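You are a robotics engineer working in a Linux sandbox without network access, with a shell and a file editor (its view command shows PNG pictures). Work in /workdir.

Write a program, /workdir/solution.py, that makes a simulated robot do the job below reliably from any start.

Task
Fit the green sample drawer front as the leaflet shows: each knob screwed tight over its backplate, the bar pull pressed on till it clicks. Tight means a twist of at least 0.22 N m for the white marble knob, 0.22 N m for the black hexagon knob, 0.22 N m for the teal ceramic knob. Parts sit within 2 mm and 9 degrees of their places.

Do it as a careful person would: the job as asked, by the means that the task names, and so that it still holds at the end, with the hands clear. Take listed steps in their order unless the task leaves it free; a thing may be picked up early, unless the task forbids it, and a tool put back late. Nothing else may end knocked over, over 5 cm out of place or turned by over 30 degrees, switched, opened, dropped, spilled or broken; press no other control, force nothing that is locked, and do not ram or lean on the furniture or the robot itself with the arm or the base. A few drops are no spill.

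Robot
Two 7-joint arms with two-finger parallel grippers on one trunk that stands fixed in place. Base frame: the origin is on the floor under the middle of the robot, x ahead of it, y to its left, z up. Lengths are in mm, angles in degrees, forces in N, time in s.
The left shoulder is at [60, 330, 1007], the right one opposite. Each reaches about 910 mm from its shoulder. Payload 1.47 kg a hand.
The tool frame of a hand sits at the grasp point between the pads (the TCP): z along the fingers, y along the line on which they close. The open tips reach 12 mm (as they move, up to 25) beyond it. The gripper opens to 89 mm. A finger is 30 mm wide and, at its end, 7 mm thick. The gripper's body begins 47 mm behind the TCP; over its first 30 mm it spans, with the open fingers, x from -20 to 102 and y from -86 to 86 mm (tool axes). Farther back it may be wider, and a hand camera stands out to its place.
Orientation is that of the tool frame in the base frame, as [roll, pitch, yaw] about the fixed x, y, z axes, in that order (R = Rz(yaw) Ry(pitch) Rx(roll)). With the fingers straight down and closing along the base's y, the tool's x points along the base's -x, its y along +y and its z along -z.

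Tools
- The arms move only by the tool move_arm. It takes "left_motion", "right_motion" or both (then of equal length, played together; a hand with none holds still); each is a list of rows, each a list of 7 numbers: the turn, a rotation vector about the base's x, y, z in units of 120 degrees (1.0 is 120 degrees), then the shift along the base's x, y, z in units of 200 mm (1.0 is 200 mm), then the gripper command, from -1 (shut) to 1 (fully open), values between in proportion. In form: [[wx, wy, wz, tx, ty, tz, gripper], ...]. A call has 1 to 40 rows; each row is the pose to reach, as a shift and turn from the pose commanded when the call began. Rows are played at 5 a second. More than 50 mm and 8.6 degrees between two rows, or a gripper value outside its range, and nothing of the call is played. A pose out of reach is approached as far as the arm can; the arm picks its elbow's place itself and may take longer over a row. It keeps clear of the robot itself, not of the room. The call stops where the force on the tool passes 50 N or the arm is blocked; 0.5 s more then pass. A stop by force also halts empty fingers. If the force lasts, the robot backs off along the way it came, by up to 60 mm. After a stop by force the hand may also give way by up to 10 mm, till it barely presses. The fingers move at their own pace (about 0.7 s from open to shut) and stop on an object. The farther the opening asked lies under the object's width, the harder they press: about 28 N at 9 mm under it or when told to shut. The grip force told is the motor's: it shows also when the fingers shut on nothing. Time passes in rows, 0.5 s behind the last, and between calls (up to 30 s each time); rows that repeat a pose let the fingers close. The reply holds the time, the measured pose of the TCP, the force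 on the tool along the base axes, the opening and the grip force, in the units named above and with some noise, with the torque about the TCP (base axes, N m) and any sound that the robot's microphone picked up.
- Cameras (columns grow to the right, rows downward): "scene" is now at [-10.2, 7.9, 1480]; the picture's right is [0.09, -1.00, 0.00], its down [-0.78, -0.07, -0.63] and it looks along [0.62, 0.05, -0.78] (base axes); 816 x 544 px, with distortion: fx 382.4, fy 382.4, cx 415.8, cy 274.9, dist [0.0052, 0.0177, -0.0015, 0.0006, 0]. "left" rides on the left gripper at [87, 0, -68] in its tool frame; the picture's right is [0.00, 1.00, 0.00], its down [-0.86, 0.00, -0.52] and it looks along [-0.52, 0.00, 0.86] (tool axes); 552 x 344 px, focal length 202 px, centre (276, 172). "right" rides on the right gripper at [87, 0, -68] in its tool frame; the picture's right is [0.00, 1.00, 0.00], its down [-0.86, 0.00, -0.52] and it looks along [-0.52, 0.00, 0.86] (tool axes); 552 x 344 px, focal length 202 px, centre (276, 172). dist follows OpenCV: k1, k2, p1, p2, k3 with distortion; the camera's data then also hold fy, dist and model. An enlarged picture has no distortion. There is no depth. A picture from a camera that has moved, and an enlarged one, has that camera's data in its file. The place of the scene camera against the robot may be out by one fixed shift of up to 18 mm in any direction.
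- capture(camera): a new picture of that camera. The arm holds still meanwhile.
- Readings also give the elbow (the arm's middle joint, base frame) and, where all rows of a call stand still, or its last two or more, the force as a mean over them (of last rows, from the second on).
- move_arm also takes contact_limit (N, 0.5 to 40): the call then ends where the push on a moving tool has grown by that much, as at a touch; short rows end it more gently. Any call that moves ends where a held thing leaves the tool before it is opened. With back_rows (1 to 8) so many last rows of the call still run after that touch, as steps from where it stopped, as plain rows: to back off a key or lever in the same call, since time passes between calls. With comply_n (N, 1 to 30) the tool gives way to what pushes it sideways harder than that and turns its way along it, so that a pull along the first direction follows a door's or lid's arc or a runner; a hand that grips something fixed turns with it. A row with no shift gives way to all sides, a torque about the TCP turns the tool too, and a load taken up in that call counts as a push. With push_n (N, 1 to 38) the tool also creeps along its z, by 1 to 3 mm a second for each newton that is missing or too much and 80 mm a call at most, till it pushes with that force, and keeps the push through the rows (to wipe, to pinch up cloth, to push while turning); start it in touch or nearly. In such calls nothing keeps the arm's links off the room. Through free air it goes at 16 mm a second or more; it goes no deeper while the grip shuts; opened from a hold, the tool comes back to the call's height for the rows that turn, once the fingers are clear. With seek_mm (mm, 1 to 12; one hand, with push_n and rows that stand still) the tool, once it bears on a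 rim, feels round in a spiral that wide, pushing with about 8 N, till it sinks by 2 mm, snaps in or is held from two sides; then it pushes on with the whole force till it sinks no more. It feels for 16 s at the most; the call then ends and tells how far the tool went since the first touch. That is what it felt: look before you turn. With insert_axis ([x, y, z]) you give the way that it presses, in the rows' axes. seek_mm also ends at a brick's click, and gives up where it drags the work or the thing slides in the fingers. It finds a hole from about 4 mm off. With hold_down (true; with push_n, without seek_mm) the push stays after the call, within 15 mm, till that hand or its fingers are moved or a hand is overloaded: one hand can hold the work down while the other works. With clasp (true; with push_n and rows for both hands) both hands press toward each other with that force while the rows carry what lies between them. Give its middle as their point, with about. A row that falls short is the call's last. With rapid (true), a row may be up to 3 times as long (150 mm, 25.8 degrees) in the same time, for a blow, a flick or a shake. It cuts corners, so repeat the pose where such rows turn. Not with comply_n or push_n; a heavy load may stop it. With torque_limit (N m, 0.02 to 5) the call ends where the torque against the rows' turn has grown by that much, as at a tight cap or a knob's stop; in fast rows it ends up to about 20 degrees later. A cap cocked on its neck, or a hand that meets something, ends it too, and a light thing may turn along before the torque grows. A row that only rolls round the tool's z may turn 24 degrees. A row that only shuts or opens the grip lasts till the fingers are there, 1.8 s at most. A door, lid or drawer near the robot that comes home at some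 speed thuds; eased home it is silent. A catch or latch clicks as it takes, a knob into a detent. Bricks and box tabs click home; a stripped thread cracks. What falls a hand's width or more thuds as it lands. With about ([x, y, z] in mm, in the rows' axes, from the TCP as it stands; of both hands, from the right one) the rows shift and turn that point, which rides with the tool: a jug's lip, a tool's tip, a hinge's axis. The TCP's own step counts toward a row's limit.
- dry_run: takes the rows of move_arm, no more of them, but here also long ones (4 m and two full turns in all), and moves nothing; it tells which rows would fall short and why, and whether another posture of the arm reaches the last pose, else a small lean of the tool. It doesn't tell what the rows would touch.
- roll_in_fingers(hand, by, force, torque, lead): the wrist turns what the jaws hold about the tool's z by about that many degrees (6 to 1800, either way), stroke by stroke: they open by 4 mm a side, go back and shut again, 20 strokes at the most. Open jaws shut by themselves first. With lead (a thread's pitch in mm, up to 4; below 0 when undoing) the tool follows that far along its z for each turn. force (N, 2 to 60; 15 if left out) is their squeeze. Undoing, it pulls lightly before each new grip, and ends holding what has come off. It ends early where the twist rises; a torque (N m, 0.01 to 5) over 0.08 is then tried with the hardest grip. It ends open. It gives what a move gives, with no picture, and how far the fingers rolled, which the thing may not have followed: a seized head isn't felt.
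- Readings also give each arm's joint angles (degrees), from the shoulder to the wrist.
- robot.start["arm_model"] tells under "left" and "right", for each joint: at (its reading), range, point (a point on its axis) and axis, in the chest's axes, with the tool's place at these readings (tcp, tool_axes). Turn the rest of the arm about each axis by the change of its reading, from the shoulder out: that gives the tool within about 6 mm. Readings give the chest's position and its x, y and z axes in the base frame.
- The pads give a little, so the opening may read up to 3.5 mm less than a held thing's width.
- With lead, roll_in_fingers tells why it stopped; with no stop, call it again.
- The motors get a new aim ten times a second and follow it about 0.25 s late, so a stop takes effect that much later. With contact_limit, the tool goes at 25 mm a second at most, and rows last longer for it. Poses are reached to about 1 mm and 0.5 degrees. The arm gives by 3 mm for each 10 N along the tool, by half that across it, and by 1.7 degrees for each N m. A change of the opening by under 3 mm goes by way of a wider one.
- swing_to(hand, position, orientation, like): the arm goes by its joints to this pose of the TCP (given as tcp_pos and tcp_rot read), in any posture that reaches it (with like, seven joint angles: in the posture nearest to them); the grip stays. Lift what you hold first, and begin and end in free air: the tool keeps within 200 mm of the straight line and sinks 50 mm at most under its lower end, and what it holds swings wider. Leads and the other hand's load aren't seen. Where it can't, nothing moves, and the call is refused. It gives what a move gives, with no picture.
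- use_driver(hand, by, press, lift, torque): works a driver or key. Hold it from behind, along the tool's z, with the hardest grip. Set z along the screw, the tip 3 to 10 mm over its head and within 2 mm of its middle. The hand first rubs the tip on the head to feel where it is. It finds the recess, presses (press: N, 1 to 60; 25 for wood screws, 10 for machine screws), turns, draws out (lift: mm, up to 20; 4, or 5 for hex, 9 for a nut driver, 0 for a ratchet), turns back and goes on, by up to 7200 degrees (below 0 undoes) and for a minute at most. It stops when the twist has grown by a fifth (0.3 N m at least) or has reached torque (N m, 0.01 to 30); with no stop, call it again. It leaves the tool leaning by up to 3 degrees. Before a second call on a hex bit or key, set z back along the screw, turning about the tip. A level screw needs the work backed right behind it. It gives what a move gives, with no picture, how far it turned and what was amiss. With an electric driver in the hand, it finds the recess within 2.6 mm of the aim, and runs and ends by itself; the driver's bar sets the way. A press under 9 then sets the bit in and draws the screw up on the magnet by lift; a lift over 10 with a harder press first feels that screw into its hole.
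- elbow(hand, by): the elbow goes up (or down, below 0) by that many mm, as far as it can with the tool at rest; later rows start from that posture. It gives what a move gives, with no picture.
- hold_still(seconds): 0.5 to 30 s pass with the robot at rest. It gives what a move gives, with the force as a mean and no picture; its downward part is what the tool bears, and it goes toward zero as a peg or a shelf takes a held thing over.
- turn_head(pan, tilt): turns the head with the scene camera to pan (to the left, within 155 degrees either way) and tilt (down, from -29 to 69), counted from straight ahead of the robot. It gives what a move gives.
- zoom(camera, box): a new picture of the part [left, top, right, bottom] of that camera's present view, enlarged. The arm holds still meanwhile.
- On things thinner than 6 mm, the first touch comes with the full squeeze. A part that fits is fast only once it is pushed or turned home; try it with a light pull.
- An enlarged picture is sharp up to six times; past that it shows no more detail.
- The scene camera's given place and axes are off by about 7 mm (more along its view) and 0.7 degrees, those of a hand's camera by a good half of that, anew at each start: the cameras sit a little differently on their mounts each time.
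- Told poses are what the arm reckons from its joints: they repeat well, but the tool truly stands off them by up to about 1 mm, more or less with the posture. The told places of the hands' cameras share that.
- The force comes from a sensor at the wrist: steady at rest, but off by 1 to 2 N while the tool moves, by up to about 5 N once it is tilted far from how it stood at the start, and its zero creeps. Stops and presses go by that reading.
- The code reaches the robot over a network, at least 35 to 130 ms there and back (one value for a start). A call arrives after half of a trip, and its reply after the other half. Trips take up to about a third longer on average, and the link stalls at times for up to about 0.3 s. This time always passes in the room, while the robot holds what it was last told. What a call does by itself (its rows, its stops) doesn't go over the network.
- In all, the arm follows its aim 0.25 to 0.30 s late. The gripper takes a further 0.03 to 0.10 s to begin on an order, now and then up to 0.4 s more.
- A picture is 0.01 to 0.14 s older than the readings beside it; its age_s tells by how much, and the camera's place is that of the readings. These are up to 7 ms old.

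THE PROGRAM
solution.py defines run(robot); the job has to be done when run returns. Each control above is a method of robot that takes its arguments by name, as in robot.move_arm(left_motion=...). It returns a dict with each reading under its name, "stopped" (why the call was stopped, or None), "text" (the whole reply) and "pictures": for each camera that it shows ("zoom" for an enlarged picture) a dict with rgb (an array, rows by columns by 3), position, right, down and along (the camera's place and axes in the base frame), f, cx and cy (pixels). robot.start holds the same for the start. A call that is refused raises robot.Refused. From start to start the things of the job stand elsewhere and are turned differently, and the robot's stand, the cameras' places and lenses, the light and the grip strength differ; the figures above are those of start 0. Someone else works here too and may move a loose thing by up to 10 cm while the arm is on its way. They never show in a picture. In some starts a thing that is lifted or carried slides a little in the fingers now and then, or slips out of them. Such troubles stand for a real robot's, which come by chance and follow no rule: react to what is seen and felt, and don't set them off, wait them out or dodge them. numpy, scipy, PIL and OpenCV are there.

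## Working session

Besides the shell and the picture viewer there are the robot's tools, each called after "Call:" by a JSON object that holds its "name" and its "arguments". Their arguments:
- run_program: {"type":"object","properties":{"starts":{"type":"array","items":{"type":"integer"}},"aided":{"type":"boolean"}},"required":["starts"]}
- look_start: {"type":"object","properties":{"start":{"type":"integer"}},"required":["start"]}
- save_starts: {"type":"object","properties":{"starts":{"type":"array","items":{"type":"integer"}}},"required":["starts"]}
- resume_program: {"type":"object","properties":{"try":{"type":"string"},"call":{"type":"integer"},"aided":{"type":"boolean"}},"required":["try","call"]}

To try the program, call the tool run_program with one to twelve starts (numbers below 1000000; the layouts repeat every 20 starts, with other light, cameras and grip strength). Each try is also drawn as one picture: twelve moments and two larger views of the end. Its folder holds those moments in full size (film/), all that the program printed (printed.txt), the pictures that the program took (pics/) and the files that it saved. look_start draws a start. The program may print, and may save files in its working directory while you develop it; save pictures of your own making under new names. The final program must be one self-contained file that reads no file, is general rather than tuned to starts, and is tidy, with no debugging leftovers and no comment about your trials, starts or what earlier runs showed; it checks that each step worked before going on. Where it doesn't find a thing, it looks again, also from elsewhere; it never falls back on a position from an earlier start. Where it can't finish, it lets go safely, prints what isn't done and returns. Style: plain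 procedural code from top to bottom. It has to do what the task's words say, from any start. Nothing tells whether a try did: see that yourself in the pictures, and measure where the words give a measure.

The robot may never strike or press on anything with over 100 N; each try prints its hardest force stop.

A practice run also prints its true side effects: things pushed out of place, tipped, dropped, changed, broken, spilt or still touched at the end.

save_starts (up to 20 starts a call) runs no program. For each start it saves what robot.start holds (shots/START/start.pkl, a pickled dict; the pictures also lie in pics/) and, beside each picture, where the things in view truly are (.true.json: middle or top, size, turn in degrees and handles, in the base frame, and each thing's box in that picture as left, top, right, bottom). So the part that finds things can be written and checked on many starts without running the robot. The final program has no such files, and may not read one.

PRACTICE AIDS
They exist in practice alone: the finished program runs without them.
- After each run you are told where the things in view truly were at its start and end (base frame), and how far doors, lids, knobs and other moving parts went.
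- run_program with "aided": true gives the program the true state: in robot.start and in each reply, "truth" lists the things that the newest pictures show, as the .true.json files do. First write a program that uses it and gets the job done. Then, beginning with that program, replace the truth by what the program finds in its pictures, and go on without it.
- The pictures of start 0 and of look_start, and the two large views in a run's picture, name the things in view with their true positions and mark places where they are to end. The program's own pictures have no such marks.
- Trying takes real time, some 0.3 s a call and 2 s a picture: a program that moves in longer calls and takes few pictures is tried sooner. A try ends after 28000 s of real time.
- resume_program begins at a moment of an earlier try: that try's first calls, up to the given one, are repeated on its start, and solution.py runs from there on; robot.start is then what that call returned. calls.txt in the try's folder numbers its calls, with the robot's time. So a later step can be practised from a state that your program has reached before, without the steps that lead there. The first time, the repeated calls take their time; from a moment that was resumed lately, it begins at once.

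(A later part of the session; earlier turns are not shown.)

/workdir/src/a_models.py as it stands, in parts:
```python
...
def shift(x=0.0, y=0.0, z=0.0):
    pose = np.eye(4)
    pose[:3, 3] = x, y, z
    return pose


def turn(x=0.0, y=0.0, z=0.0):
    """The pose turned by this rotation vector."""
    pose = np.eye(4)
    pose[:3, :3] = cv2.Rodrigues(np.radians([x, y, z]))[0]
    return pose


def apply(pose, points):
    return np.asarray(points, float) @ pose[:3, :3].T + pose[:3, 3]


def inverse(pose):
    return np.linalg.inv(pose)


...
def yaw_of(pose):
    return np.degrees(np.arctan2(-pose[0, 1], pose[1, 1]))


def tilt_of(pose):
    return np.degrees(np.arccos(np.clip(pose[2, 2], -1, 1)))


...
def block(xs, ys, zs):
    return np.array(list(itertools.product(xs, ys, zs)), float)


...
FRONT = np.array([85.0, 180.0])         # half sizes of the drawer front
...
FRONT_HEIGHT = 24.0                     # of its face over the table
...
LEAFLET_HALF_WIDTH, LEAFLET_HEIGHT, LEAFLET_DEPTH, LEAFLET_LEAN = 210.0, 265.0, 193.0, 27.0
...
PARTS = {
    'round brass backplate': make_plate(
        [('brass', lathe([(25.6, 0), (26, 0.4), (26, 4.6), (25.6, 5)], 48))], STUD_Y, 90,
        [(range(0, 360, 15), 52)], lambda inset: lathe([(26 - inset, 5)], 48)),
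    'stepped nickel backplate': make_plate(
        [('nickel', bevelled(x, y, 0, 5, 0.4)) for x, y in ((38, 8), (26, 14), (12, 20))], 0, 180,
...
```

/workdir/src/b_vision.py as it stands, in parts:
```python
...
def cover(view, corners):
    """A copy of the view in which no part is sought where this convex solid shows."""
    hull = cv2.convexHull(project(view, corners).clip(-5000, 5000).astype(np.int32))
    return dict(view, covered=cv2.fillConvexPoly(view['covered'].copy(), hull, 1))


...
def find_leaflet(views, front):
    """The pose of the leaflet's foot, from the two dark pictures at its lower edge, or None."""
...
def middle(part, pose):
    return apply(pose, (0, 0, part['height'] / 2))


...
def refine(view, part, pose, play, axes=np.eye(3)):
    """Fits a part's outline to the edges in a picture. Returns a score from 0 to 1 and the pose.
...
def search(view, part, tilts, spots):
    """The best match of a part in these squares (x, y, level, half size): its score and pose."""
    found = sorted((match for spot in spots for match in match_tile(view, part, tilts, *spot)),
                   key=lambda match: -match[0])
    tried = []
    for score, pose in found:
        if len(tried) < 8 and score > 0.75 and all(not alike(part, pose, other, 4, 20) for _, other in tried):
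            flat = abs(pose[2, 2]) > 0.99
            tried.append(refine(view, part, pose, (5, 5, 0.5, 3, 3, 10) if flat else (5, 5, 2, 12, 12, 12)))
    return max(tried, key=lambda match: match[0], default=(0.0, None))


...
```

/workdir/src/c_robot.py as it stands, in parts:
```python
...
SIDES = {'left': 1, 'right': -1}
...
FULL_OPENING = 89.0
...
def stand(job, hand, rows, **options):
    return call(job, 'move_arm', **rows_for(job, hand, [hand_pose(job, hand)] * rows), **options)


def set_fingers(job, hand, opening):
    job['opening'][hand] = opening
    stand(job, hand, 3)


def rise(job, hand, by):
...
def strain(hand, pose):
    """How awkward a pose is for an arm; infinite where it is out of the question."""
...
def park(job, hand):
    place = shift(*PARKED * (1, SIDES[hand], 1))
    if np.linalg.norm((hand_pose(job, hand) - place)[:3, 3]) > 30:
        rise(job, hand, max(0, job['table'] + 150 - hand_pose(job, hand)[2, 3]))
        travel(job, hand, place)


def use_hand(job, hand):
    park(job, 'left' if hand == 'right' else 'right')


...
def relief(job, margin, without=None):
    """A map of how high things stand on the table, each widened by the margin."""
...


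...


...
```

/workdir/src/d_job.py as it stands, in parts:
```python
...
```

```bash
    front, table = job['front']['scene'], job['table']
    solids = [apply(front, block(*np.c_[-FRONT, FRONT], (0,))),
              apply(front, block(*np.c_[-FRONT - JIG_WIDTH, FRONT + JIG_WIDTH], (JIG_HEIGHT - FRONT_HEIGHT,)))]
    solids += [apply(front @ shift(STUD_X, y), lathe([(5, STUD_HEIGHT)], 8)) for y in (-STUD_Y, 0, STUD_Y)]
    solids += [apply(front @ shift(PIN_X, y), lathe([(3, PIN_HEIGHT)], 8)) for y in (-PIN_Y, PIN_Y)]
    solids += [lathe([(55, table + RACK_BASE)], 8) + (x, y, 0) for x, y in job['rack']]
    solids += [apply(pose, corners) for name, pose in job['poses'].items() if name != without
               for _, corners in PARTS[name]['solids']]
    if job['leaflet'] is not None:
        solids += [leaflet_slice(job, height, 8) for height in np.arange(5, LEAFLET_HEIGHT + 10, 8)]
    heights = np.full(MAP_SHAPE, table, np.float32)
    for corners in sorted(solids, key=lambda corners: corners[:, 2].max()):
        cells = ((corners[:, :2] - MAP_CORNER) / MAP_CELL).round().astype(np.int32)
        cv2.fillConvexPoly(heights, cv2.convexHull(cells), corners[:, 2].max())
    size = 2 * int(margin / MAP_CELL) + 1
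    return cv2.dilate(heights, cv2.getStructuringElement(cv2.MORPH_ELLIPSE, (size, size)))


def height_at(heights, points):
    cells = ((points[..., :2] - MAP_CORNER) / MAP_CELL).round().astype(int).clip(0, np.array(MAP_SHAPE[::-1]) - 1)
    return heights[cells[..., 1], cells[..., 0]]


def clearance(heights, pose, points):
    points = apply(pose, points)
    return (points[:, 2] - height_at(heights, points)).min()


def filled(xs, ys, zs, step):
    return block(*[np.linspace(low, high, int((high - low) / step) + 2) for low, high in (xs, ys, zs)])


@functools.lru_cache(None)
def hand_shape(narrow, wide):
    """Points that fill a hand whose fingers move between two openings."""
    tip = -tip_length(narrow)
    half = np.vstack([filled((-15, 15), (narrow / 2, wide / 2 + 7), (tip, tip + 17), 6),
                      filled((-15, 15), (narrow / 2, wide / 2 + 16), (tip + 17, tip + 47), 10),
                      filled((-20, 20), (0, wide / 2 + 42), (tip + 47, 77), 16),
                      filled((20, 104), (0, 28), (47, 120), 20),
                      filled((-50, 50), (0, 50), (85, 300), 30)])
    return np.vstack([half, half * (1, -1, 1)])


@functools.lru_cache(None)
def part_shape(name):
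    """The corners of a part, and points on the lines between some of them."""
    corners = [c[::max(1, len(c) // 25)] for _, c in PARTS[name]['solids']]
    between = [a + (a[::-1] - a) * share for a in corners for share in np.arange(0.1, 0.55, 0.1)]
    return np.vstack([PARTS[name]['corners'], *between])


def travel(job, hand, target):
    """Takes a hand to a pose over all that is in the way. A load is carried low and slowly."""
    name, held = job['held'].get(hand, (None, None))
    opening = round(job['readings'][hand + '_opening'])
    shape = hand_shape(opening, opening)
    if name:
        shape = np.vstack([shape, apply(held, part_shape(name))])
    heights = np.maximum(relief(job, 10, name), job['table'] + TALLEST_PART)
    start = hand_pose(job, hand)
    safe = max(pose[2, 3] - clearance(heights, pose, shape) for pose in [start] + way(hand, start, target, 8))
    safe += 7 if name else 15
    for station in [shift(z=max(0, safe - pose[2, 3])) @ pose for pose in (start, target)] + [target]:
        if np.abs(station - hand_pose(job, hand)).max() > 1.0 or station is target:
            stopped = move(job, hand, station, 18 if name else 40)
            if stopped or (name and not holds(job, hand)):
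                return False
    return np.linalg.norm((hand_pose(job, hand) - target)[:3, 3]) < 4


def holds(job, hand):
    return job['readings'][hand + '_opening'] > 8


# ---------------------------------------------------------------- looking

def take_view(job, camera):
    """A wide picture of a camera. The first one also tells its colour cast and where it sits."""
    picture = call(job, 'capture', camera=camera)['pictures'][camera]
    if camera not in job['cameras']:
        view = make_view(picture, 1.0)
        carrier = hand_pose(job, camera) if camera in SIDES else np.eye(4)
        job['cameras'][camera] = dict(view, pose=inverse(carrier) @ view['pose'], mount=np.eye(4),
                                      white=table_colour(picture))
    return make_view(picture, job['cameras'][camera]['white'], job['cameras'][camera]['mount'])


def zoom_view(job, camera, point, half):
    """An enlarged picture that shows at least this much to all sides of a point."""
    lens = job['cameras'][camera]
    carrier = hand_pose(job, camera) if camera in SIDES else np.eye(4)
    wide = dict(lens, pose=carrier @ lens['pose'] @ lens['mount'])
    size = np.array(lens['image'].shape[1::-1], float)
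    depth = max(apply(inverse(wide['pose']), point)[2], 30)
    reach = size * np.clip(half * lens['f'] / depth / size[1], 1 / 12, 0.49)
    centre = np.clip(project(wide, point), reach, size - reach)
    picture = call(job, 'zoom', camera=camera, box=[*map(float, centre - reach), *map(float, centre + reach)])
    return make_view(picture['pictures']['zoom'], lens['white'], lens['mount'])


def find_front(job):
    """Finds the drawer front with the head, which then stays as it is. Returns a close view of it."""
    for pan, tilt in ((0, 48), (25, 52), (-25, 52), (0, 62), (0, 35)):
        call(job, 'turn_head', pan=pan, tilt=tilt)
        job['cameras'].pop('scene', None)
        front = guess_front(take_view(job, 'scene'))
        if front is not None:
            view = zoom_view(job, 'scene', front[:3, 3], 220)
            fit = fit_border([view], snap_front(view, front), (20, 20, 20, 5), [1e-3] * 6)
            if fit:
                job['front']['scene'], job['table'] = fit[0], fit[0][2, 3] - FRONT_HEIGHT
                job['leaflet'] = find_leaflet(table_views(job), fit[0])
                return view
    raise Unfinished('the drawer front was not found')


def feel_front(job, hand, front):
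    """The height of the drawer front's face, by a light touch of the shut fingertips."""
    spot = front @ shift(-35, SIDES[hand] * STUD_Y, tip_length(0))
    set_fingers(job, hand, 0)
    travel(job, hand, shift(z=22) @ spot)
    touched = move(job, hand, shift(z=-20) @ spot, 2.5, contact_limit=3)
    rise(job, hand, 4)
    touched = touched and move(job, hand, shift(z=-8) @ hand_pose(job, hand), 0.6, contact_limit=2)
    height = hand_pose(job, hand)[2, 3] - tip_length(0)
    rise(job, hand, 50)
    return height if touched else None


def calibrate_hand(job, hand):
    """Finds how a hand's camera is mounted and where that arm has the drawer front."""
    use_hand(job, hand)
    side, front = SIDES[hand], job['front']['scene']
    for height in (115, 145):
        views = []
        set_fingers(job, hand, FULL_OPENING)
        for x, y, z, yaw in ((-60, 30, 0, 0), (-60, 30, 0, -100), (-30, 150, -15, -90),
                             (-30, 150, -15, 0), (-90, 150, -30, 60), (-90, 30, -30, 60)):
            travel(job, hand, front @ shift(x, side * y, height + z) @ turn(z=side * yaw))
            views.append(take_view(job, hand))
        fit = fit_border(views, snap_front(views[0], front), (20, 20, 20, 3), (0.3, 0.3, 0.3, 0.7, 0.7, 0.7))
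        face = fit and feel_front(job, hand, fit[0])
        fit = face and fit_border(views, shift(z=face - fit[0][2, 3]) @ fit[0], (20, 20, 1e-3, 3),
                                  (5, 5, 5, 0.7, 0.7, 0.7))
        if fit:
            job['front'][hand], job['cameras'][hand]['mount'] = fit
            return
    raise Unfinished(f'the {hand} hand could not make out the drawer front')


def calibrate_head(job, view, front):
    """Corrects the scene camera's place so that it has the drawer front where a hand found it."""
    correction = front @ inverse(job['front']['scene'])
    mount = inverse(view['pose']) @ correction @ view['pose']
    fit = fit_border([dict(view, pose=view['pose'] @ mount)], front, [1e-3] * 4, (10, 10, 10, 0.7, 0.7, 0.7))
    job['cameras']['scene']['mount'] = mount @ fit[1] if fit else mount
    job['front']['scene'], job['table'] = front, front[2, 3] - FRONT_HEIGHT
    if job['leaflet'] is not None:
        job['leaflet'] = correction @ job['leaflet']


def table_views(job):
    """Three views of the head: the middle of the table, its left and its right."""
    return [zoom_view(job, 'scene', apply(job['front']['scene'], (40, y, 0)), 240) for y in (0, 380, -380)]


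def levels_at(job, name, point, margin):
    """The heights on which a part may lie within the margin of a point."""
    outside = (abs(apply(inverse(job['front']['scene']), point)[:2]) - FRONT).max()
    levels = [job['table'] + FRONT_HEIGHT] if outside < margin else []
    if outside > -margin:
        levels += [job['table']] + [job['table'] + RACK_HEIGHT] * (PARTS[name]['kind'] == 'plate')
    return levels


def scan(job, view, name, tilts, centres, half):
    """The best match of a part in squares around these points, leaving out places known to mislead."""
    if job['leaflet'] is not None:
        side = LEAFLET_HALF_WIDTH + 3
        view = cover(view, apply(job['leaflet'] @ turn(y=LEAFLET_LEAN), block((0,), (-side, side), (0, 300))))
    for place in job['misleading'][name]:
        view = cover(view, place + block(*[(-15, 15)] * 3))
    spots = [(*centre[:2], level, half) for centre in centres for level in levels_at(job, name, centre, half + 15)]
    return search(view, PARTS[name], tilts, spots)


def survey(job):
    """Looks over the table with the head and notes where each loose part lies."""
    for hand in SIDES:
        park(job, hand)
    front, views = job['front']['scene'], table_views(job)
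    leaflet = find_leaflet(views, front)
    job['leaflet'] = job['leaflet'] if leaflet is None else leaflet
    strips = [[apply(front, (x, middle_y + y, 0)) for x in (-220, -30, 160, 350) for y in (-95, 95)]
              for middle_y in (0, 380, -380)]
    for name in [name for name in PARTS if name not in job['fitted']]:
        part, last = PARTS[name], job['poses'].pop(name, None)
        rounds = [(part['rests'][:1], strips, 95), (part['rests'][1:], strips, 95)]
        if last is not None:
            rounds.insert(0, (part['rests'], [[middle(part, last)]] * 3, 40))
        best = (0.3, None)
        for tilts, centres, half in rounds:
            found = [scan(job, view, name, tilts, strip, half) for view, strip in zip(views, centres)]
            best = max([best] + found, key=lambda match: match[0])
            if best[0] > 0.55:
                break
        if best[1] is not None:
            job['poses'][name] = best[1]


def sweep(job, name):
    """Looks for a part from above with the hands' cameras, all over the table."""
    front, heights = job['front']['scene'], relief(job, 20)
    for hand, y, x in itertools.product(SIDES, (40, 240, 440), (-150, 20, 120)):
        station = front @ shift(x, SIDES[hand] * y, 150)
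        if strain(hand, station) < np.inf and clearance(heights, station, hand_shape(89, 89)) > 20:
            use_hand(job, hand)
            set_fingers(job, hand, FULL_OPENING)
            travel(job, hand, station)
            centres = apply(station, block((-100, 0, 100), (-100, 0, 100), (-170,)))
            score, pose = scan(job, take_view(job, hand), name, PARTS[name]['rests'], centres, 52)
            if score > 0.5:
                job['poses'][name] = pose
                return


def locate(job, name):
    survey(job)
    if name not in job['poses']:
        job['misleading'][name] = []
        sweep(job, name)
    if name not in job['poses']:
        raise Unfinished(f'the {name} is nowhere to be seen')


def look_at(job, hand, name):
    """Measures a part from close by with a hand's camera. False if it isn't where it was thought to be."""
    part, expected = PARTS[name], job['poses'][name]
    centre = middle(part, expected)
    view = zoom_view(job, hand, centre, part['radius'] + 28)
    levels = levels_at(job, name, centre, 40)
    lying = search(view, part, part['rests'], [(*centre[:2], level, 28) for level in levels])
    perched = [refine(view, part, pose, (5, 5, 6, 15, 15, 15)) for pose in (expected, lying[1]) if pose is not None]
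    score, pose = max([lying] + [(score - 0.06, pose) for score, pose in perched], key=lambda match: match[0])
    if score > 0.55:
        job['poses'][name] = pose
    return score > 0.55


def look_in_hand(job, hand):
    """Measures how the part lies between the fingers. False if it cannot be made out there."""
    name, held = job['held'][hand]
    part, tool = PARTS[name], hand_pose(job, hand)
    view = zoom_view(job, hand, middle(part, tool @ held), part['radius'] + 8)
    best = (0.0, None)
    for x, z in ((0, 0), (0, -4), (-5, 0), (5, 0), (0, -8)):
        fit = refine(view, part, tool @ shift(x, 0, z) @ held, (3, 0.4, 2, 1.5, 4, 1.5), tool[:3, :3])
        best = max(best, fit, key=lambda match: match[0])
        if best[0] > 0.75:
            break
    if best[0] > 0.45:
        job['held'][hand] = name, inverse(tool) @ best[1]
    return best[0] > 0.45
EOF
cat > src/d_job.py <<'EOF'


# ---------------------------------------------------------------- planning a hold

def seat_of(job, hand, name):
    return job['front'][hand] @ PARTS[name]['seat']


def possible_holds(name, pose):
    """All holds on a part as it lies that an arm could take, the easiest first."""
    part, found = PARTS[name], []
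    for grip, lean in itertools.product(part['grips'], range(-180, 180, 5)):
        frame = grip['frame'] @ turn(y=lean)
        if (pose @ frame)[2, 2] < 0.7:
            continue
        for hand in SIDES:
            for share, slide in itertools.product((1, 0.55, 0.2), (0, -6, 6, -12, 12)):
                tool = frame @ shift(slide, 0, tip_length(grip['width']) - share * grip['depth'])
                cost = strain(hand, shift(z=LOOK_HEIGHT) @ pose @ tool)
                if cost == np.inf:
                    break
                cost += (lean / 35) ** 2 + 5 * (1 - share) + abs(slide) / 4 + 3 * grip['spare']
                found.append(dict(grip, hand=hand, lean=lean, tool=tool, cost=cost + 3 * (grip['width'] > 60)))
    return sorted(found, key=lambda hold: hold['cost'])


def hold_is_clear(name, pose, hold, heights):
    """Whether the open fingers come down round a part without meeting it or anything else."""
    narrow, wide = hold['width'], open_width(hold['width'])
    fingers = apply(hold['tool'], hand_shape(wide, wide))
    if any(((fingers @ faces[:, :3].T + faces[:, 3]).max(1) < 1).any() for faces in PARTS[name]['faces']):
        return False
    return clearance(heights, pose @ hold['tool'], hand_shape(narrow, wide)) > -0.3


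def seat_places(job, name, hold, heights):
    """The hand's poses that put a part, held in this way, into its seat, with their costs."""
    if hold['lean'] or hold['spare']:
        return []
    part, hand = PARTS[name], hold['hand']
    seat = seat_of(job, hand, name) @ turn(z=THREAD_EXTRA_TURN * (part['kind'] == 'knob'))
    shape = hand_shape(hold['width'], open_width(hold['width']))
    places = [seat @ turn(z=yaw) @ hold['tool'] for yaw in range(0, 360, part['period'] or 30)]
    return [(strain(hand, shift(z=30) @ place), place) for place in places if clearance(heights, place, shape) > -2]


def free_spots(job, name, heights):
    """Level spots where a part can be put down for a new hold, with their costs."""
    part, front = PARTS[name], job['front']['scene']
    fitters = [hand for hand in SIDES if strain(hand, seat_of(job, hand, name) @ shift(z=60)) < np.inf]
    spots = []
    for x, y in itertools.product((-25, -45, -145), range(-140, 141, 20)):
        spot = front @ shift(x, y, 0 if abs(x) < FRONT[0] else -FRONT_HEIGHT)
        footprint = apply(spot, filled((-30, 30), (-part['radius'] - 12, part['radius'] + 12), (0, 0), 5))
        cost = min([strain(hand, spot @ shift(z=90)) for hand in fitters], default=np.inf)
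        if cost < np.inf and abs(height_at(heights, footprint) - spot[2, 3]).max() < 1:
            distance = np.linalg.norm((spot - front @ part['seat'])[:2, 3])
            spots.append((cost + distance / 200 + 2 * (abs(x) > FRONT[0]), spot))
    return sorted(spots, key=lambda spot: spot[0])


def spare_places(name, hold, heights, spots, tilts):
    """The hand's poses that put a part down on a free spot at one of these tilts, with their costs."""
    part, hand = PARTS[name], hold['hand']
    shape = hand_shape(hold['width'], open_width(hold['width']))
    places = []
    for tilt in [tilt for tilt in tilts if -71 < wrap(hold['lean'] + tilt) < 37]:
        for (cost, spot), yaw in itertools.product(spots, (0, -40, 40, -90, 90)):
            attitude = turn(z=yaw) @ turn(y=hold['lean'] + tilt) @ inverse(hold['tool'])
            pose = resting(part, attitude, *spot[:3, 3])
            place = pose @ hold['tool']
            cost += strain(hand, shift(z=30) @ place) - pose[0, 2]
            if cost == np.inf or (tilt_of(pose) > 5) != (tilt != 0) or np.ptp(apply(pose, part['corners'])[:, 2]) > 80:
                continue
            drop = max(0, 0.5 - clearance(heights, place, shape))
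            if drop < (16 if part['kind'] == 'bar' else 2) and clearance(heights, pose, part_shape(name)) > -1:
                places.append((cost + drop / 4, shift(z=drop) @ place))
    return places


def make_plan(job, name):
    """Chooses a hold and where it takes the part: into its seat if that can be done, else upright
    onto a free spot, else, for a toppled part, onto its side there. None if nothing can be done."""
    part, pose = PARTS[name], job['poses'][name]
    holds_by_cost = possible_holds(name, pose)
    roomy, tight = relief(job, 7, name), relief(job, 2, name)
    spots = free_spots(job, name, tight)
    aside = 75 if part['kind'] == 'plate' else 90
    goals = [None, (0,)] + [(-aside, aside)] * int(tilt_of(pose) > 45)
    for tilts, heights in itertools.product(goals, (roomy, tight)):
        plans = []
        for hold in holds_by_cost:
            if len(plans) >= 8:
                break
            if hold_is_clear(name, pose, hold, heights):
                places = (spare_places(name, hold, tight, spots, tilts) if tilts
                          else seat_places(job, name, hold, tight))
                plans += [dict(hold, place=place, seats=not tilts, cost=hold['cost'] + cost)
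                          for cost, place in sorted(places, key=lambda place: place[0])[:2] if cost < np.inf]
        for plan in sorted(plans, key=lambda plan: plan['cost']):
            take = pose @ plan['tool']
            over = shift(z=LOOK_HEIGHT) @ take
            if can_follow(job, plan['hand'], [over, take, over, shift(z=30) @ plan['place'], plan['place']]):
                return plan
    return None


# ---------------------------------------------------------------- taking and putting down

def approach(job, name):
    """Brings a hand over a part and looks at it. Returns the plan for it, or None if it isn't there."""
    looked = None
    for _ in range(4):
        plan = make_plan(job, name)
        if plan is None:
            return None
        hand = plan['hand']
        if hand == looked:
            return plan
        use_hand(job, hand)
        set_fingers(job, hand, FULL_OPENING)
        travel(job, hand, shift(z=LOOK_HEIGHT) @ job['poses'][name] @ plan['tool'])
        if not look_at(job, hand, name):
            job['misleading'][name].append(middle(PARTS[name], job['poses'][name]))
            return None
        looked = hand
    return plan


def take(job, name, plan):
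    """Closes the fingers on a part. False if they meet something on the way or close on nothing."""
    hand, part, pose = plan['hand'], PARTS[name], job['poses'][name]
    target = pose @ plan['tool']
    tips = apply(target, hand_shape(plan['width'], plan['width']))[:, 2].min()
    set_fingers(job, hand, open_width(plan['width']))
    above = apply(pose, part['corners'])[:, 2].max() + 6 - tips
    if travel(job, hand, shift(z=above) @ target):
        move(job, hand, target, 4, contact_limit=5)
        if np.linalg.norm((hand_pose(job, hand) - target)[:3, 3]) < 2.5:
            set_fingers(job, hand, 0)
            if abs(job['readings'][hand + '_opening'] - plan['width'] + 1) < 4:
                held = inverse(hand_pose(job, hand)) @ pose
                job['held'][hand] = name, shift(y=inverse(plan['tool'])[1, 3] - held[1, 3]) @ held
                job['misleading'][name] = []
                return True
            set_fingers(job, hand, open_width(plan['width']))
    rise(job, hand, LOOK_HEIGHT)
    return False


def let_go(job, hand):
    """Opens the fingers, notes where the part then is and lifts the hand clear of it."""
    name, held = job['held'].pop(hand)
    job['poses'][name] = hand_pose(job, hand) @ held
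    set_fingers(job, hand, open_width(max(job['readings'][hand + '_opening'], 14)))
    rise(job, hand, LOOK_HEIGHT)


def put_down(job, name, plan):
    """Carries a part to a free spot and sets it down gently. False if it is lost on the way."""
    hand, pose = plan['hand'], plan['place'] @ inverse(plan['tool'])
    arrived = travel(job, hand, shift(z=12) @ plan['place'])
    if arrived:
        look_in_hand(job, hand)
        held = job['held'][hand][1]
        place = plan['place'] if abs(plan['lean']) > 55 else pose @ inverse(held)
        sunk = apply(pose, part_shape(name))[:, 2].min() - apply(place @ held, part_shape(name))[:, 2].min()
        move(job, hand, shift(z=sunk + 5) @ place, 10)
        move(job, hand, shift(z=sunk - 2.5) @ place, 1.2, contact_limit=3)
    kept = holds(job, hand)
    let_go(job, hand)
    return arrived and kept


# ---------------------------------------------------------------- fitting

def foot_height(job, hand):
    """How high the foot of the held part is over the drawer front."""
    return (inverse(job['front'][hand]) @ hand_pose(job, hand) @ job['held'][hand][1])[2, 3]


def line_up(job, hand, pose):
    """Brings the held part to a pose, as closely as the arm can."""
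    target = pose @ inverse(job['held'][hand][1])
    for _ in range(2):
        move(job, hand, target, 10)
        if np.linalg.norm((hand_pose(job, hand) - target)[:2, 3]) < 0.6:
            break


def insert(job, name, plan):
    """Carries a part over its stud or pins and lowers it onto them. False if it doesn't go on."""
    hand, kind = plan['hand'], PARTS[name]['kind']
    on_face = plan['place'] @ inverse(plan['tool']) @ shift(z=-PARTS[name]['seat'][2, 3])
    top = PIN_HEIGHT if kind == 'bar' else STUD_HEIGHT
    bottom = {'plate': 0, 'knob': PARTS[name]['seat'][2, 3] + THREAD_LENGTH, 'bar': 1}[kind]
    if not travel(job, hand, on_face @ shift(z=STUD_HEIGHT + 7) @ inverse(job['held'][hand][1])):
        return False
    for attempt in range(3):
        look_in_hand(job, hand)
        line_up(job, hand, on_face @ shift(z=top + 3))
        move(job, hand, shift(z=bottom - 3 - foot_height(job, hand)) @ hand_pose(job, hand), 1.5, contact_limit=6)
        if attempt and holds(job, hand) and foot_height(job, hand) > bottom + 2:
            stand(job, hand, 5, push_n=8, seek_mm=4)
        if not holds(job, hand):
            return False
        if foot_height(job, hand) < bottom + 2:
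            return True
        rise(job, hand, top + 7 - foot_height(job, hand))
    return False


def in_seat(job, hand, name):
    """Looks whether a part sits in its place."""
    part, seat = PARTS[name], seat_of(job, hand, name)
    set_fingers(job, hand, FULL_OPENING)
    view = zoom_view(job, hand, middle(part, seat), part['radius'] + 15)
    starts = [seat @ turn(z=yaw) for yaw in ((0, 20, 40) if part['period'] == 60 else (0,))] + [job['poses'][name]]
    play = (2, 2, 3, 1, 1, 15) if part['kind'] == 'knob' else (3, 3, 4, 8, 8, 8)
    score, pose = max((refine(view, part, start, play) for start in starts), key=lambda match: match[0])
    gap, tilt, yaw = offsets(part, pose, seat)
    if score > 0.5:
        job['poses'][name] = pose
    return score > 0.5 and np.hypot(*gap[:2]) < 2 and abs(gap[2]) < 2.5 and tilt < 5 and (
        abs(yaw) < 7 or part['kind'] == 'knob')


def screw_tight(job, name, plan):
    """Turns a knob that sits on its stud until the twist reaches the tightening torque."""
    hand, seat = plan['hand'], seat_of(job, plan['hand'], name)
    job['poses'][name] = hand_pose(job, hand) @ job['held'].pop(hand)[1]
    set_fingers(job, hand, plan['width'] + 12)
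    pad_height = PARTS[name]['grips'][0]['frame'][2, 3] - plan['depth'] + tip_length(plan['width'])
    turned, tight = 0, False
    while not tight and turned < 360 * (THREAD_LENGTH / THREAD_LEAD + 4):
        left_to_go = max(THREAD_LENGTH - THREAD_LEAD * turned / 360, 0)
        yaw = yaw_of(hand_pose(job, hand))
        move(job, hand, shift(*apply(seat, (0, 0, left_to_go + pad_height))) @ turn(z=yaw), 5, contact_limit=8)
        reply = call(job, 'roll_in_fingers', hand=hand, by=840, lead=THREAD_LEAD, torque=TIGHTENING_TORQUE)
        tight = 'rose to the torque' in reply['text']
        turned += 840
    set_fingers(job, hand, open_width(plan['width']))
    rise(job, hand, LOOK_HEIGHT)
    return tight


def heard_click(reply):
    return any(word in str(reply.get('heard')) for word in ('snap', 'click'))


def press_home(job, name, plan):
    """Presses the bar pull on until it clicks, and tries it with a light pull."""
    hand = plan['hand']
    stand(job, hand, 8, push_n=15)
    for presses in range(3):
        pose = hand_pose(job, hand)
        fast = move(job, hand, shift(z=5) @ pose, 0.6, contact_limit=5) and holds(job, hand)
        move(job, hand, pose, 2, contact_limit=10)
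        if fast or presses == 2:
            break
        set_fingers(job, hand, open_width(plan['width']))
        rise(job, hand, 20)
        set_fingers(job, hand, 0)
        top = plan['place'] @ shift(z=2 * plan['depth'] - 1)
        for x in (0, -PIN_Y, PIN_Y):
            move(job, hand, top @ shift(x, 0, 7), 15)
            move(job, hand, top @ shift(x, 0, -2), 1.5, contact_limit=5)
            stand(job, hand, 8, push_n=25 + 10 * presses)
            rise(job, hand, 10)
        set_fingers(job, hand, open_width(plan['width']))
        move(job, hand, top @ shift(z=7), 15)
        move(job, hand, plan['place'], 4, contact_limit=5)
        set_fingers(job, hand, 0)
    let_go(job, hand)
    return bool(fast)


def fasten(job, name, plan):
    """Makes a part that is on its stud or pins fast, lets go of it and checks its seat."""
    kind = PARTS[name]['kind']
    if kind == 'plate':
        let_go(job, plan['hand'])
    fast = kind == 'plate' or (screw_tight if kind == 'knob' else press_home)(job, name, plan)
    return in_seat(job, plan['hand'], name) and fast


def give_back(job, name, plan):
    """Puts a part that is still in the hand down on a free spot."""
    heights = relief(job, 2, name)
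    places = spare_places(name, plan, heights, free_spots(job, name, heights), (0,))
    if holds(job, plan['hand']) and places:
        put_down(job, name, dict(plan, place=min(places, key=lambda place: place[0])[1]))
    else:
        let_go(job, plan['hand'])


def fit_part(job, name):
    """Fits one part, by way of a free spot where it needs another hold or the other hand."""
    known = name in job['poses']
    for _ in range(14):
        if not known:
            locate(job, name)
        plan = approach(job, name)
        known = plan is not None and take(job, name, plan)
        if not known:
            continue
        if not plan['seats']:
            known = put_down(job, name, plan)
        elif alike(PARTS[name], job['poses'][name], plan['place'] @ inverse(plan['tool']), 8, 181) \
                and PARTS[name]['kind'] != 'plate' or insert(job, name, plan):
            if fasten(job, name, plan):
                job['fitted'].append(name)
                return
        else:
            known = holds(job, plan['hand'])
            give_back(job, name, plan)
    raise Unfinished(f'the {name} would not go into its place')


def run(robot):
    job = dict(robot=robot, readings=dict(robot.start), opening=dict.fromkeys(SIDES, FULL_OPENING),
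               cameras={}, front={}, table=None, leaflet=None, rack=[], poses={}, held={}, fitted=[],
               misleading={name: [] for name in PARTS})
    try:
        for hand in SIDES:
            swing_home(job, hand)
        view = find_front(job)
        for hand in SIDES:
            calibrate_hand(job, hand)
        calibrate_head(job, view, job['front']['right'])
        survey(job)
        job['rack'] = [pose[:2, 3] for name, pose in job['poses'].items() if PARTS[name]['kind'] == 'plate']
        for name in PARTS:
            fit_part(job, name)
            print('Fitted:', name)
    except (Unfinished, robot.Refused) as trouble:
        print('Stopped:', trouble)
        print('Not done:', ', '.join(name for name in PARTS if name not in job['fitted']))
    for hand in list(job['held']):
        let_go(job, hand)
    if job['table'] is not None:
        for hand in SIDES:
            park(job, hand)
EOF
sed -i 's/^import itertools$/import functools\nimport itertools/; s/^RACK_HEIGHT = 15.0 .*/RACK_BASE, RACK_HEIGHT = 9.0, 15.0      # the rack, and the posts on it that bear the backplates\nTALLEST_PART = 33.0/' src/a_models.py
cat > dev/trace.py <<'EOF'


# ======== development tracing (not part of the final program)
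import time as _time
np.set_printoptions(precision=1, suppress=True, linewidth=200)
_T = {}
_OFF = {'round brass backplate': 90, 'stepped nickel backplate': 90, 'copper octagon backplate': 90, 'black hexagon knob': 30, 'bar pull': 90}
_N = [0]
def _true(name, pose):
    t = _T.get('brass bar pull' if name == 'bar pull' else name)
    if t is None or pose is None: return ''
    p = PARTS[name]
    return 'err %s tilt %.1f/%s yaw %.1f' % (middle(p, pose) - [*t['centre'][:2], sum(t['foot_top_z']) / 2], tilt_of(pose), t['tilt'], wrap(yaw_of(pose) - t['yaw'] - _OFF.get(name, 0), p['period']) if p['period'] else 0)
def _wrap(fn, show):
    f = globals()[fn]
    def g(*a, **k):
        t0 = _time.process_time(); r = f(*a, **k)
        s = show(r, *a, **k)
        if s is not None: print('[%4.0f %4.1f] %s %s' % (_J['job']['readings']['time'], _time.process_time() - t0, fn, s), flush=True)
        return r
    globals()[fn] = g
_J = {}
_call = call
def call(job, control, **a):
    _J['job'] = job
    r = _call(job, control, **a)
    if r.get('truth') and control in ('zoom', 'capture'):
        for t in r['truth']: _T[t['name']] = t
    if control == 'roll_in_fingers': print('   roll', r.get('fingers rolled'), r['stopped'], r[a['hand'] + '_tcp_pos'], r[a['hand'] + '_tcp_rot'], r[a['hand'] + '_moment'], r.get('heard'))
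    elif r.get('heard') or (r['stopped'] and 'contact_limit' not in a) or 'push_n' in a: print('   !', control, r['stopped'], r.get('heard'), {k: v for k, v in a.items() if 'motion' not in k})
    return r
_SC = []
_refine = refine
def refine(*a, **k):
    r = _refine(*a, **k); _SC.append(round(float(r[0]), 2)); return r
def _sc():
    s = max(_SC, default=0); _SC.clear(); return s
def _pl(p):
    if p is None: return 'NONE'
    return '%s seats=%s lean %d w %s cost %.1f place %s yaw %.0f tilt %.0f' % (p['hand'], p['seats'], p['lean'], p['width'], p['cost'], p['place'][:3, 3], yaw_of(p['place']), tilt_of(p['place']))
_wrap('calibrate_hand', lambda r, j, h: '%s %s yaw %.2f mount %s' % (h, j['front'][h][:3, 3], yaw_of(j['front'][h]), j['cameras'][h]['mount'][:3, 3]))
_wrap('survey', lambda r, j: str(_sc()) + ' leaflet %s ' % (None if j['leaflet'] is None else (j['leaflet'][:2, 3], round(yaw_of(j['leaflet'])))) + ' | '.join('%s %s t%.0f' % (n[:5], p[:3, 3].round(), tilt_of(p)) for n, p in j['poses'].items() if n not in j['fitted']))
_wrap('sweep', lambda r, j, n: '%s %s' % (n, j['poses'].get(n, np.zeros((4, 4)))[:3, 3]))
_wrap('look_at', lambda r, j, h, n: '%s %s %s %.2f %s %s' % (h, n[:6], r, _sc(), j['poses'][n][:3, 3], _true(n, j['poses'][n])))
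_wrap('approach', lambda r, j, n: _pl(r))
_wrap('take', lambda r, j, n, p: '%s open %s' % (r, j['readings'][p['hand'] + '_opening']))
def _held(j, h):
    n, H = j['held'][h]; return '%s %s' % (H[:3, 3], _true(n, hand_pose(j, h) @ H))
_wrap('look_in_hand', lambda r, j, h: '%s %.2f %s' % (r, _sc(), _held(j, h)))
_wrap('put_down', lambda r, j, n, p: '%s %s' % (r, j['poses'][n][:3, 3]))
_wrap('insert', lambda r, j, n, p: '%s foot %.1f open %s' % (r, foot_height(j, p['hand']), j['readings'][p['hand'] + '_opening']))
_wrap('in_seat', lambda r, j, h, n: '%s %.2f off %s tilt %.1f yaw %.1f; %s' % (r, _sc(), *offsets(PARTS[n], j['poses'][n], seat_of(j, h, n)), _true(n, j['poses'][n])))
_wrap('press_home', lambda r, j, n, p: str(r))
_wrap('travel', lambda r, j, h, t: None if r else 'FAILED %s at %s for %s open %s' % (h, hand_pose(j, h)[:3, 3], t[:3, 3], j['readings'][h + '_opening']))
_wrap('can_follow', lambda r, j, h, s: None if r else 'refused %s %s yaw %.0f tilt %.0f -> %s yaw %.0f tilt %.0f' % (h, s[1][:3, 3], yaw_of(s[1]), tilt_of(s[1]), s[-1][:3, 3], yaw_of(s[-1]), tilt_of(s[-1])))
_run = run
def run(robot):
    _run(robot); print('\n' * 40 + 'END', _J['job']['fitted'].__len__(), _J['job']['readings']['time'])
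EOF
cat > dev/mk.sh <<'EOF'
#!/bin/bash
# mk.sh [extra dev files]: assembles solution.py
cd /workdir; cat src/a_models.py src/b_vision.py src/c_robot.py src/d_job.py "$@" > solution.py; python3 -c "import ast;ast.parse(open('solution.py').read())"; wc -l solution.py
EOF
chmod +x dev/mk.sh; dev/mk.sh dev/trace.py; python3 -c "import solution"; python3 -m pyflakes solution.py 2>&1 | head
```

```text
1309 solution.py
python3.13: No module named pyflakes
```

Call:
{"name": "run_program", "arguments": {"starts": [1], "aided": true}}

```text
start 1: the program crashed; ended at 95 s after 69 calls; force stops 0; side effects: none; picture: runs/008_start1/film.png
truly, at the start (base frame, mm): round brass backplate middle [660.0, 253.0, 757.0], turned -90.0 degrees; stepped nickel backplate middle [654.0, 403.0, 757.0], turned -93.0 degrees; copper octagon backplate middle [661.0, 324.0, 757.0], turned -95.0 degrees; white marble knob middle [632.0, -368.0, 755.0], turned -128.0 degrees; black hexagon knob middle [569.0, -461.0, 756.0], turned 12.0 degrees; teal ceramic knob middle [662.0, -297.0, 756.0], turned -61.0 degrees; brass bar pull middle [496.0, -272.0, 756.0], turned 131.0 degrees
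truly, at the end (base frame, mm): round brass backplate middle [660.0, 253.0, 757.0], turned -90.0 degrees; stepped nickel backplate middle [654.0, 403.0, 757.0], turned -93.0 degrees; copper octagon backplate middle [661.0, 324.0, 757.0], turned -95.0 degrees; white marble knob middle [632.0, -368.0, 755.0], turned -128.0 degrees; black hexagon knob middle [569.0, -461.0, 756.0], turned 12.0 degrees; teal ceramic knob middle [662.0, -297.0, 756.0], turned -61.0 degrees; brass bar pull middle [496.0, -272.0, 756.0], turned 131.0 degrees
[  46  0.4] calibrate_hand left [615.   -1.4 763.5] yaw 0.01 mount [ 4.1 -0.6  2.7]
[  88  0.5] calibrate_hand right [614.8  -0.3 763.5] yaw 0.06 mount [-0.5  0.1 -4.2]
Traceback (most recent call last):
  File "solution.py", line 1309, in run
    _run(robot); print('\n' * 40 + 'END', _J['job']['fitted'].__len__(), _J['job']['readings']['time'])
    ~~~~^^^^^^^
  File "solution.py", line 1239, in run
    survey(job)
    ~~~~~~^^^^^
  File "solution.py", line 1269, in g
    s = show(r, *a, **k)
  File "solution.py", line 1293, in <lambda>
    _wrap('survey', lambda r, j: str(_sc()) + ' leaflet %s ' % (None if j['leaflet'] is None else (j['leaflet'][:2, 3], round(yaw_of(j['leaflet'])))) + ' | '.join('%s %s t%.0f' % (n[:5], p[:3, 3].round(), tilt_of(p)) for n, p in j['poses'].items() if n not in j['fitted']))
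                                              ~~~~~~~~~~~~~~~^~~~~~~~~~~~~~~~~~~~~~~~~~~~~~~~~~~~~~~~~~~~~~~~~~~~~~~~~~~~~~~~~~~~~~~~~~~~~~~~~~~~~~~~
TypeError: not all arguments converted during string formatting
```

```bash
cd /workdir; python3 - <<'EOF'
s=open('dev/trace.py').read()
s=s.replace("' leaflet %s ' % (None if j['leaflet'] is None else (j['leaflet'][:2, 3], round(yaw_of(j['leaflet']))))","' leaflet %s ' % (None if j['leaflet'] is None else '%s %.0f' % (j['leaflet'][:2, 3], yaw_of(j['leaflet'])))")
open('dev/trace.py','w').write(s)
EOF
dev/mk.sh dev/trace.py; wc -l src/*
```

```text
1309 solution.py
  151 src/a_models.py
  352 src/b_vision.py
  405 src/c_robot.py
  343 src/d_job.py
 1251 total
```

Call:
{"name": "run_program", "arguments": {"starts": [1], "aided": true}}

```text
start 1: the program ran to its end; ended at 264 s after 108 calls; force stops 0; side effects: none; picture: runs/009_start1/film.png
truly, at the start (base frame, mm): round brass backplate middle [660.0, 253.0, 757.0], turned -90.0 degrees; stepped nickel backplate middle [654.0, 403.0, 757.0], turned -93.0 degrees; copper octagon backplate middle [661.0, 324.0, 757.0], turned -95.0 degrees; white marble knob middle [632.0, -368.0, 755.0], turned -128.0 degrees; black hexagon knob middle [569.0, -461.0, 756.0], turned 12.0 degrees; teal ceramic knob middle [662.0, -297.0, 756.0], turned -61.0 degrees; brass bar pull middle [496.0, -272.0, 756.0], turned 131.0 degrees
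truly, at the end (base frame, mm): round brass backplate middle [660.0, 253.0, 757.0], turned -90.0 degrees; stepped nickel backplate middle [654.0, 403.0, 757.0], turned -93.0 degrees; copper octagon backplate middle [661.0, 324.0, 757.0], turned -95.0 degrees; white marble knob middle [632.0, -368.0, 755.0], turned -128.0 degrees; black hexagon knob middle [569.0, -461.0, 756.0], turned 12.0 degrees; teal ceramic knob middle [662.0, -297.0, 756.0], turned -61.0 degrees; brass bar pull middle [496.0, -272.0, 756.0], turned 131.0 degrees
 [673. 258. 744.] t179 | stepp [666. 411. 744.] t178 | coppe [661. 324. 759.] t179 | white [ 632. -368.  739.] t1 | black [ 568. -462.  739.] t0 | teal  [ 662. -298.  739.] t1 | bar p [ 496. -272.  739.] t1
[  94  7.1] approach NONE
[  94  4.7] survey 0.87 leaflet [815.5 -99.6] 1 round [673. 258. 744.] t179 | stepp [666. 411. 744.] t179 | coppe [661. 324. 759.] t179 | white [ 632. -368.  739.] t1 | black [ 568. -462.  739.] t0 | teal  [ 662. -298.  739.] t1 | bar p [ 496. -272.  739.] t1
[  94  7.5] approach NONE
[  94  4.8] survey 0.87 leaflet [815.6 -99.6] 1 round [673. 258. 744.] t179 | stepp [666. 411. 744.] t179 | coppe [661. 324. 759.] t179 | white [ 632. -368.  739.] t1 | black [ 568. -462.  739.] t0 | teal  [ 662. -297.  739.] t1 | bar p [ 496. -272.  739.] t1
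[  94  8.0] approach NONE
[  94  4.8] survey 0.86 leaflet [815.6 -99.7] 1 round [673. 258. 744.] t179 | stepp [666. 411. 744.] t178 | coppe [661. 324. 759.] t179 | white [ 632. -368.  739.] t1 | black [ 568. -462.  739.] t0 | teal  [ 662. -298.  739.] t1 | bar p [ 496. -272.  739.] t1
[  94  7.7] approach NONE
[  94  4.8] survey 0.85 leaflet [815.6 -99.7] 1 round [673. 258. 744.] t179 | stepp [666. 411. 744.] t178 | coppe [661. 324. 759.] t179 | white [ 632. -368.  739.] t1 | black [ 568. -462.  739.] t0 | teal  [ 662. -298.  739.] t1 | bar p [ 496. -272.  739.] t1
[  94  7.9] approach NONE
[  94  4.8] survey 0.86 leaflet [815.6 -99.7] 1 round [673. 258. 744.] t179 | stepp [666. 411. 744.] t179 | coppe [661. 324. 759.] t179 | white [ 651. -371.  745.] t50 | black [ 569. -462.  739.] t0 | teal  [ 662. -298.  739.] t1 | bar p [ 496. -272.  739.] t1
[  94  7.6] approach NONE
[  94  4.7] survey 0.87 leaflet [815.6 -99.7] 1 round [673. 258. 744.] t179 | stepp [666. 411. 744.] t179 | coppe [661. 324. 759.] t179 | white [ 632. -368.  739.] t1 | black [ 568. -462.  739.] t0 | teal  [ 662. -298.  739.] t0 | bar p [ 496. -272.  739.] t1
[  94  7.5] approach NONE
[  94  4.7] survey 0.87 leaflet [815.6 -99.6] 1 round [672. 258. 739.] t1 | stepp [666. 411. 744.] t179 | coppe [661. 324. 759.] t179 | white [ 632. -368.  739.] t1 | black [ 568. -462.  739.] t0 | teal  [ 662. -298.  739.] t0 | bar p [ 496. -272.  739.] t1
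[  94  5.0] approach NONE
Stopped: the round brass backplate would not go into its place
Not done: round brass backplate, stepped nickel backplate, copper octagon backplate, white marble knob, black hexagon knob, teal ceramic knob, bar pull








































END 0 93.5
```

```bash
cd /workdir; python3 - <<'EOF'
s=open('src/b_vision.py').read()
s=s.replace("""    return max(tried, key=lambda match: match[0], default=(0.0, None))
""","""    tried = [(score * (1 if tilt_of(pose) < 20 else 0.87), pose) for score, pose in tried]
    return max(tried, key=lambda match: match[0], default=(0.0, None))
""")
s=s.replace('''"""The best match of a part in these squares (x, y, level, half size): its score and pose."""''','''"""The best match of a part in these squares (x, y, level, half size): its score and pose.
    In doubt, a part is taken to be upright."""''')
open('src/b_vision.py','w').write(s)

s=open('src/c_robot.py').read()
a=s.index("def levels_at("); b=s.index("def sweep(")
s=s[:a]+'''def levels_at(job, name, point, margin):
    """The heights on which a part may lie within the margin of a point, the likeliest of them first."""
    outside = (abs(apply(inverse(job['front']['scene']), point)[:2]) - FRONT).max()
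    beside = [job['table'] + RACK_HEIGHT] * (PARTS[name]['kind'] == 'plate') + [job['table']]
    return beside * int(outside > -margin), [job['table'] + FRONT_HEIGHT] * int(outside < margin)


def scan(job, view, name, tilts, centres, half):
    """The best match of a part in squares around these points, leaving out places known to mislead."""
    if job['leaflet'] is not None:
        side = LEAFLET_HALF_WIDTH + 3
        view = cover(view, apply(job['leaflet'] @ turn(y=LEAFLET_LEAN), block((0,), (-side, side), (0, 300))))
    for place in job['misleading'][name]:
        view = cover(view, place + block(*[(-15, 15)] * 3))
    spots = [(*centre[:2], levels[0], half) for centre in centres
             for levels in levels_at(job, name, centre, half + 15) if levels]
    return search(view, PARTS[name], tilts, spots)


def survey(job):
    """Looks over the table with the head and notes roughly where each loose part lies."""
    for hand in SIDES:
        park(job, hand)
    front, views = job['front']['scene'], table_views(job)
    leaflet = find_leaflet(views, front)
    job['leaflet'] = job['leaflet'] if leaflet is None else leaflet
    strips = [[apply(front, (x, middle_y + y, 0)) for x in (-220, -30, 160, 350) for y in (-95, 95)]
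              for middle_y in (0, 380, -380)]
    for name in [name for name in PARTS if name not in job['fitted']]:
        part, last = PARTS[name], job['poses'].pop(name, None)
        tilts = part['rests'][:1] if part['kind'] == 'plate' else part['rests']
        rounds = [(tilts[:1], strips, 95), (part['rests'][1:], strips, 95)]
        if last is not None:
            rounds.insert(0, (tilts, [[middle(part, last)]] * 3, 40))
        best = (0.28, None)
        for tilts, centres, half in rounds:
            found = [scan(job, view, name, tilts, strip, half) for view, strip in zip(views, centres)]
            best = max([best] + found, key=lambda match: match[0])
            if best[0] > 0.5:
                break
        if best[1] is not None:
            job['poses'][name] = best[1]


'''+s[b:]
a=s.index("def look_at("); b=s.index("def look_in_hand(")
s=s[:a]+'''def look_at(job, hands, name):
    """Measures a part from close by with the camera of one of these hands. Returns that hand, or
    None if the part isn't where it was thought to be."""
    part, expected, heights = PARTS[name], job['poses'][name], relief(job, 10)
    centre, stations = middle(part, expected), []
    for hand, yaw, back, up in itertools.product(hands, range(-120, 121, 30), (0, 40, 80, 120), (75, 110)):
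        station = shift(*centre) @ turn(z=yaw) @ shift(-back, 0, up + 0.3 * part['radius'])
        if clearance(heights, station, hand_shape(FULL_OPENING, FULL_OPENING)) > 15:
            stations.append((strain(hand, station) + back / 30 + up / 20, hand, station))
    cost, hand, station = min(stations, key=lambda entry: entry[0], default=(np.inf, None, None))
    if cost < np.inf:
        use_hand(job, hand)
        set_fingers(job, hand, FULL_OPENING)
        travel(job, hand, station)
        view = zoom_view(job, hand, centre, part['radius'] + 30)
        spots = [(*centre[:2], level, 30) for levels in levels_at(job, name, centre, 45) for level in levels]
        lying = search(view, part, part['rests'], spots)
        perched = [refine(view, part, pose, (5, 5, 6, 15, 15, 15)) for pose in (expected, lying[1]) if pose is not None]
        score, pose = max([lying] + [(0.85 * score, pose) for score, pose in perched], key=lambda match: match[0])
        if score > 0.5:
            job['poses'][name] = pose
            return hand
    job['misleading'][name].append(centre)
    return None


'''+s[b:]
s=s.replace("""def set_fingers(job, hand, opening):
    job['opening'][hand] = opening
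    stand(job, hand, 3)
""","""def set_fingers(job, hand, opening):
    job['opening'][hand] = opening
    if abs(job['readings'][hand + '_opening'] - opening) > 1.5:
        stand(job, hand, 3)
""")
open('src/c_robot.py','w').write(s)

s=open('src/d_job.py').read()
a=s.index("def approach("); b=s.index("def take(")
s=s[:a]+'''def approach(job, name):
    """Looks at a part with the hand that is to take it. Returns the plan for it, or None."""
    hands = list(SIDES)
    for _ in range(3):
        hand = look_at(job, hands, name)
        plan = hand and make_plan(job, name)
        if plan is None or plan['hand'] == hand:
            return plan
        hands = [plan['hand']]
    return None


'''+s[b:]
open('src/d_job.py','w').write(s)
s=open('dev/trace.py').read()
s=s.replace("'%s %s %s %.2f %s %s' % (h, n[:6], r,","'%s %s %.2f %s %s' % (n[:6], r,")
s=s.replace("'\\n' * 40 + 'END'","' ' * 3000 + '\\nEND'")
open('dev/trace.py','w').write(s)
EOF
dev/mk.sh dev/trace.py
```

```text
1316 solution.py
```

Call:
{"name": "run_program", "arguments": {"starts": [1], "aided": true}}

```text
start 1: the program ran to its end; ended at 395 s after 233 calls; force stops 0; side effects: none; picture: runs/010_start1/film.png
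truly, at the start (base frame, mm): round brass backplate middle [660.0, 253.0, 757.0], turned -90.0 degrees; stepped nickel backplate middle [654.0, 403.0, 757.0], turned -93.0 degrees; copper octagon backplate middle [661.0, 324.0, 757.0], turned -95.0 degrees; white marble knob middle [632.0, -368.0, 755.0], turned -128.0 degrees; black hexagon knob middle [569.0, -461.0, 756.0], turned 12.0 degrees; teal ceramic knob middle [662.0, -297.0, 756.0], turned -61.0 degrees; brass bar pull middle [496.0, -272.0, 756.0], turned 131.0 degrees
truly, at the end (base frame, mm): round brass backplate middle [648.0, 115.0, 766.0], turned -91.0 degrees; stepped nickel backplate middle [636.0, 207.0, 747.0], turned -82.0 degrees; copper octagon backplate middle [661.0, 321.0, 757.0], turned -92.0 degrees; white marble knob middle [632.0, -368.0, 755.0], turned -128.0 degrees; black hexagon knob middle [569.0, -461.0, 756.0], turned 12.0 degrees; teal ceramic knob middle [662.0, -297.0, 756.0], turned -61.0 degrees; brass bar pull middle [496.0, -272.0, 756.0], turned 131.0 degrees
                                                                                                                                                                                                                                                                                                                                                                                                                                                                                                                                                                                                                                                                                                                                                                                                                                                                                                                                                                                                                                                                                                                                                                                                                                                                                                                                                            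                                                                                                                                                                                                                                                                                                                                                                                                                                                                                                                                                                                                                                                                                                                                                                                                                                                                                                                                                                                                                                                                                                                                                                                                                           
END 1 395.3
```

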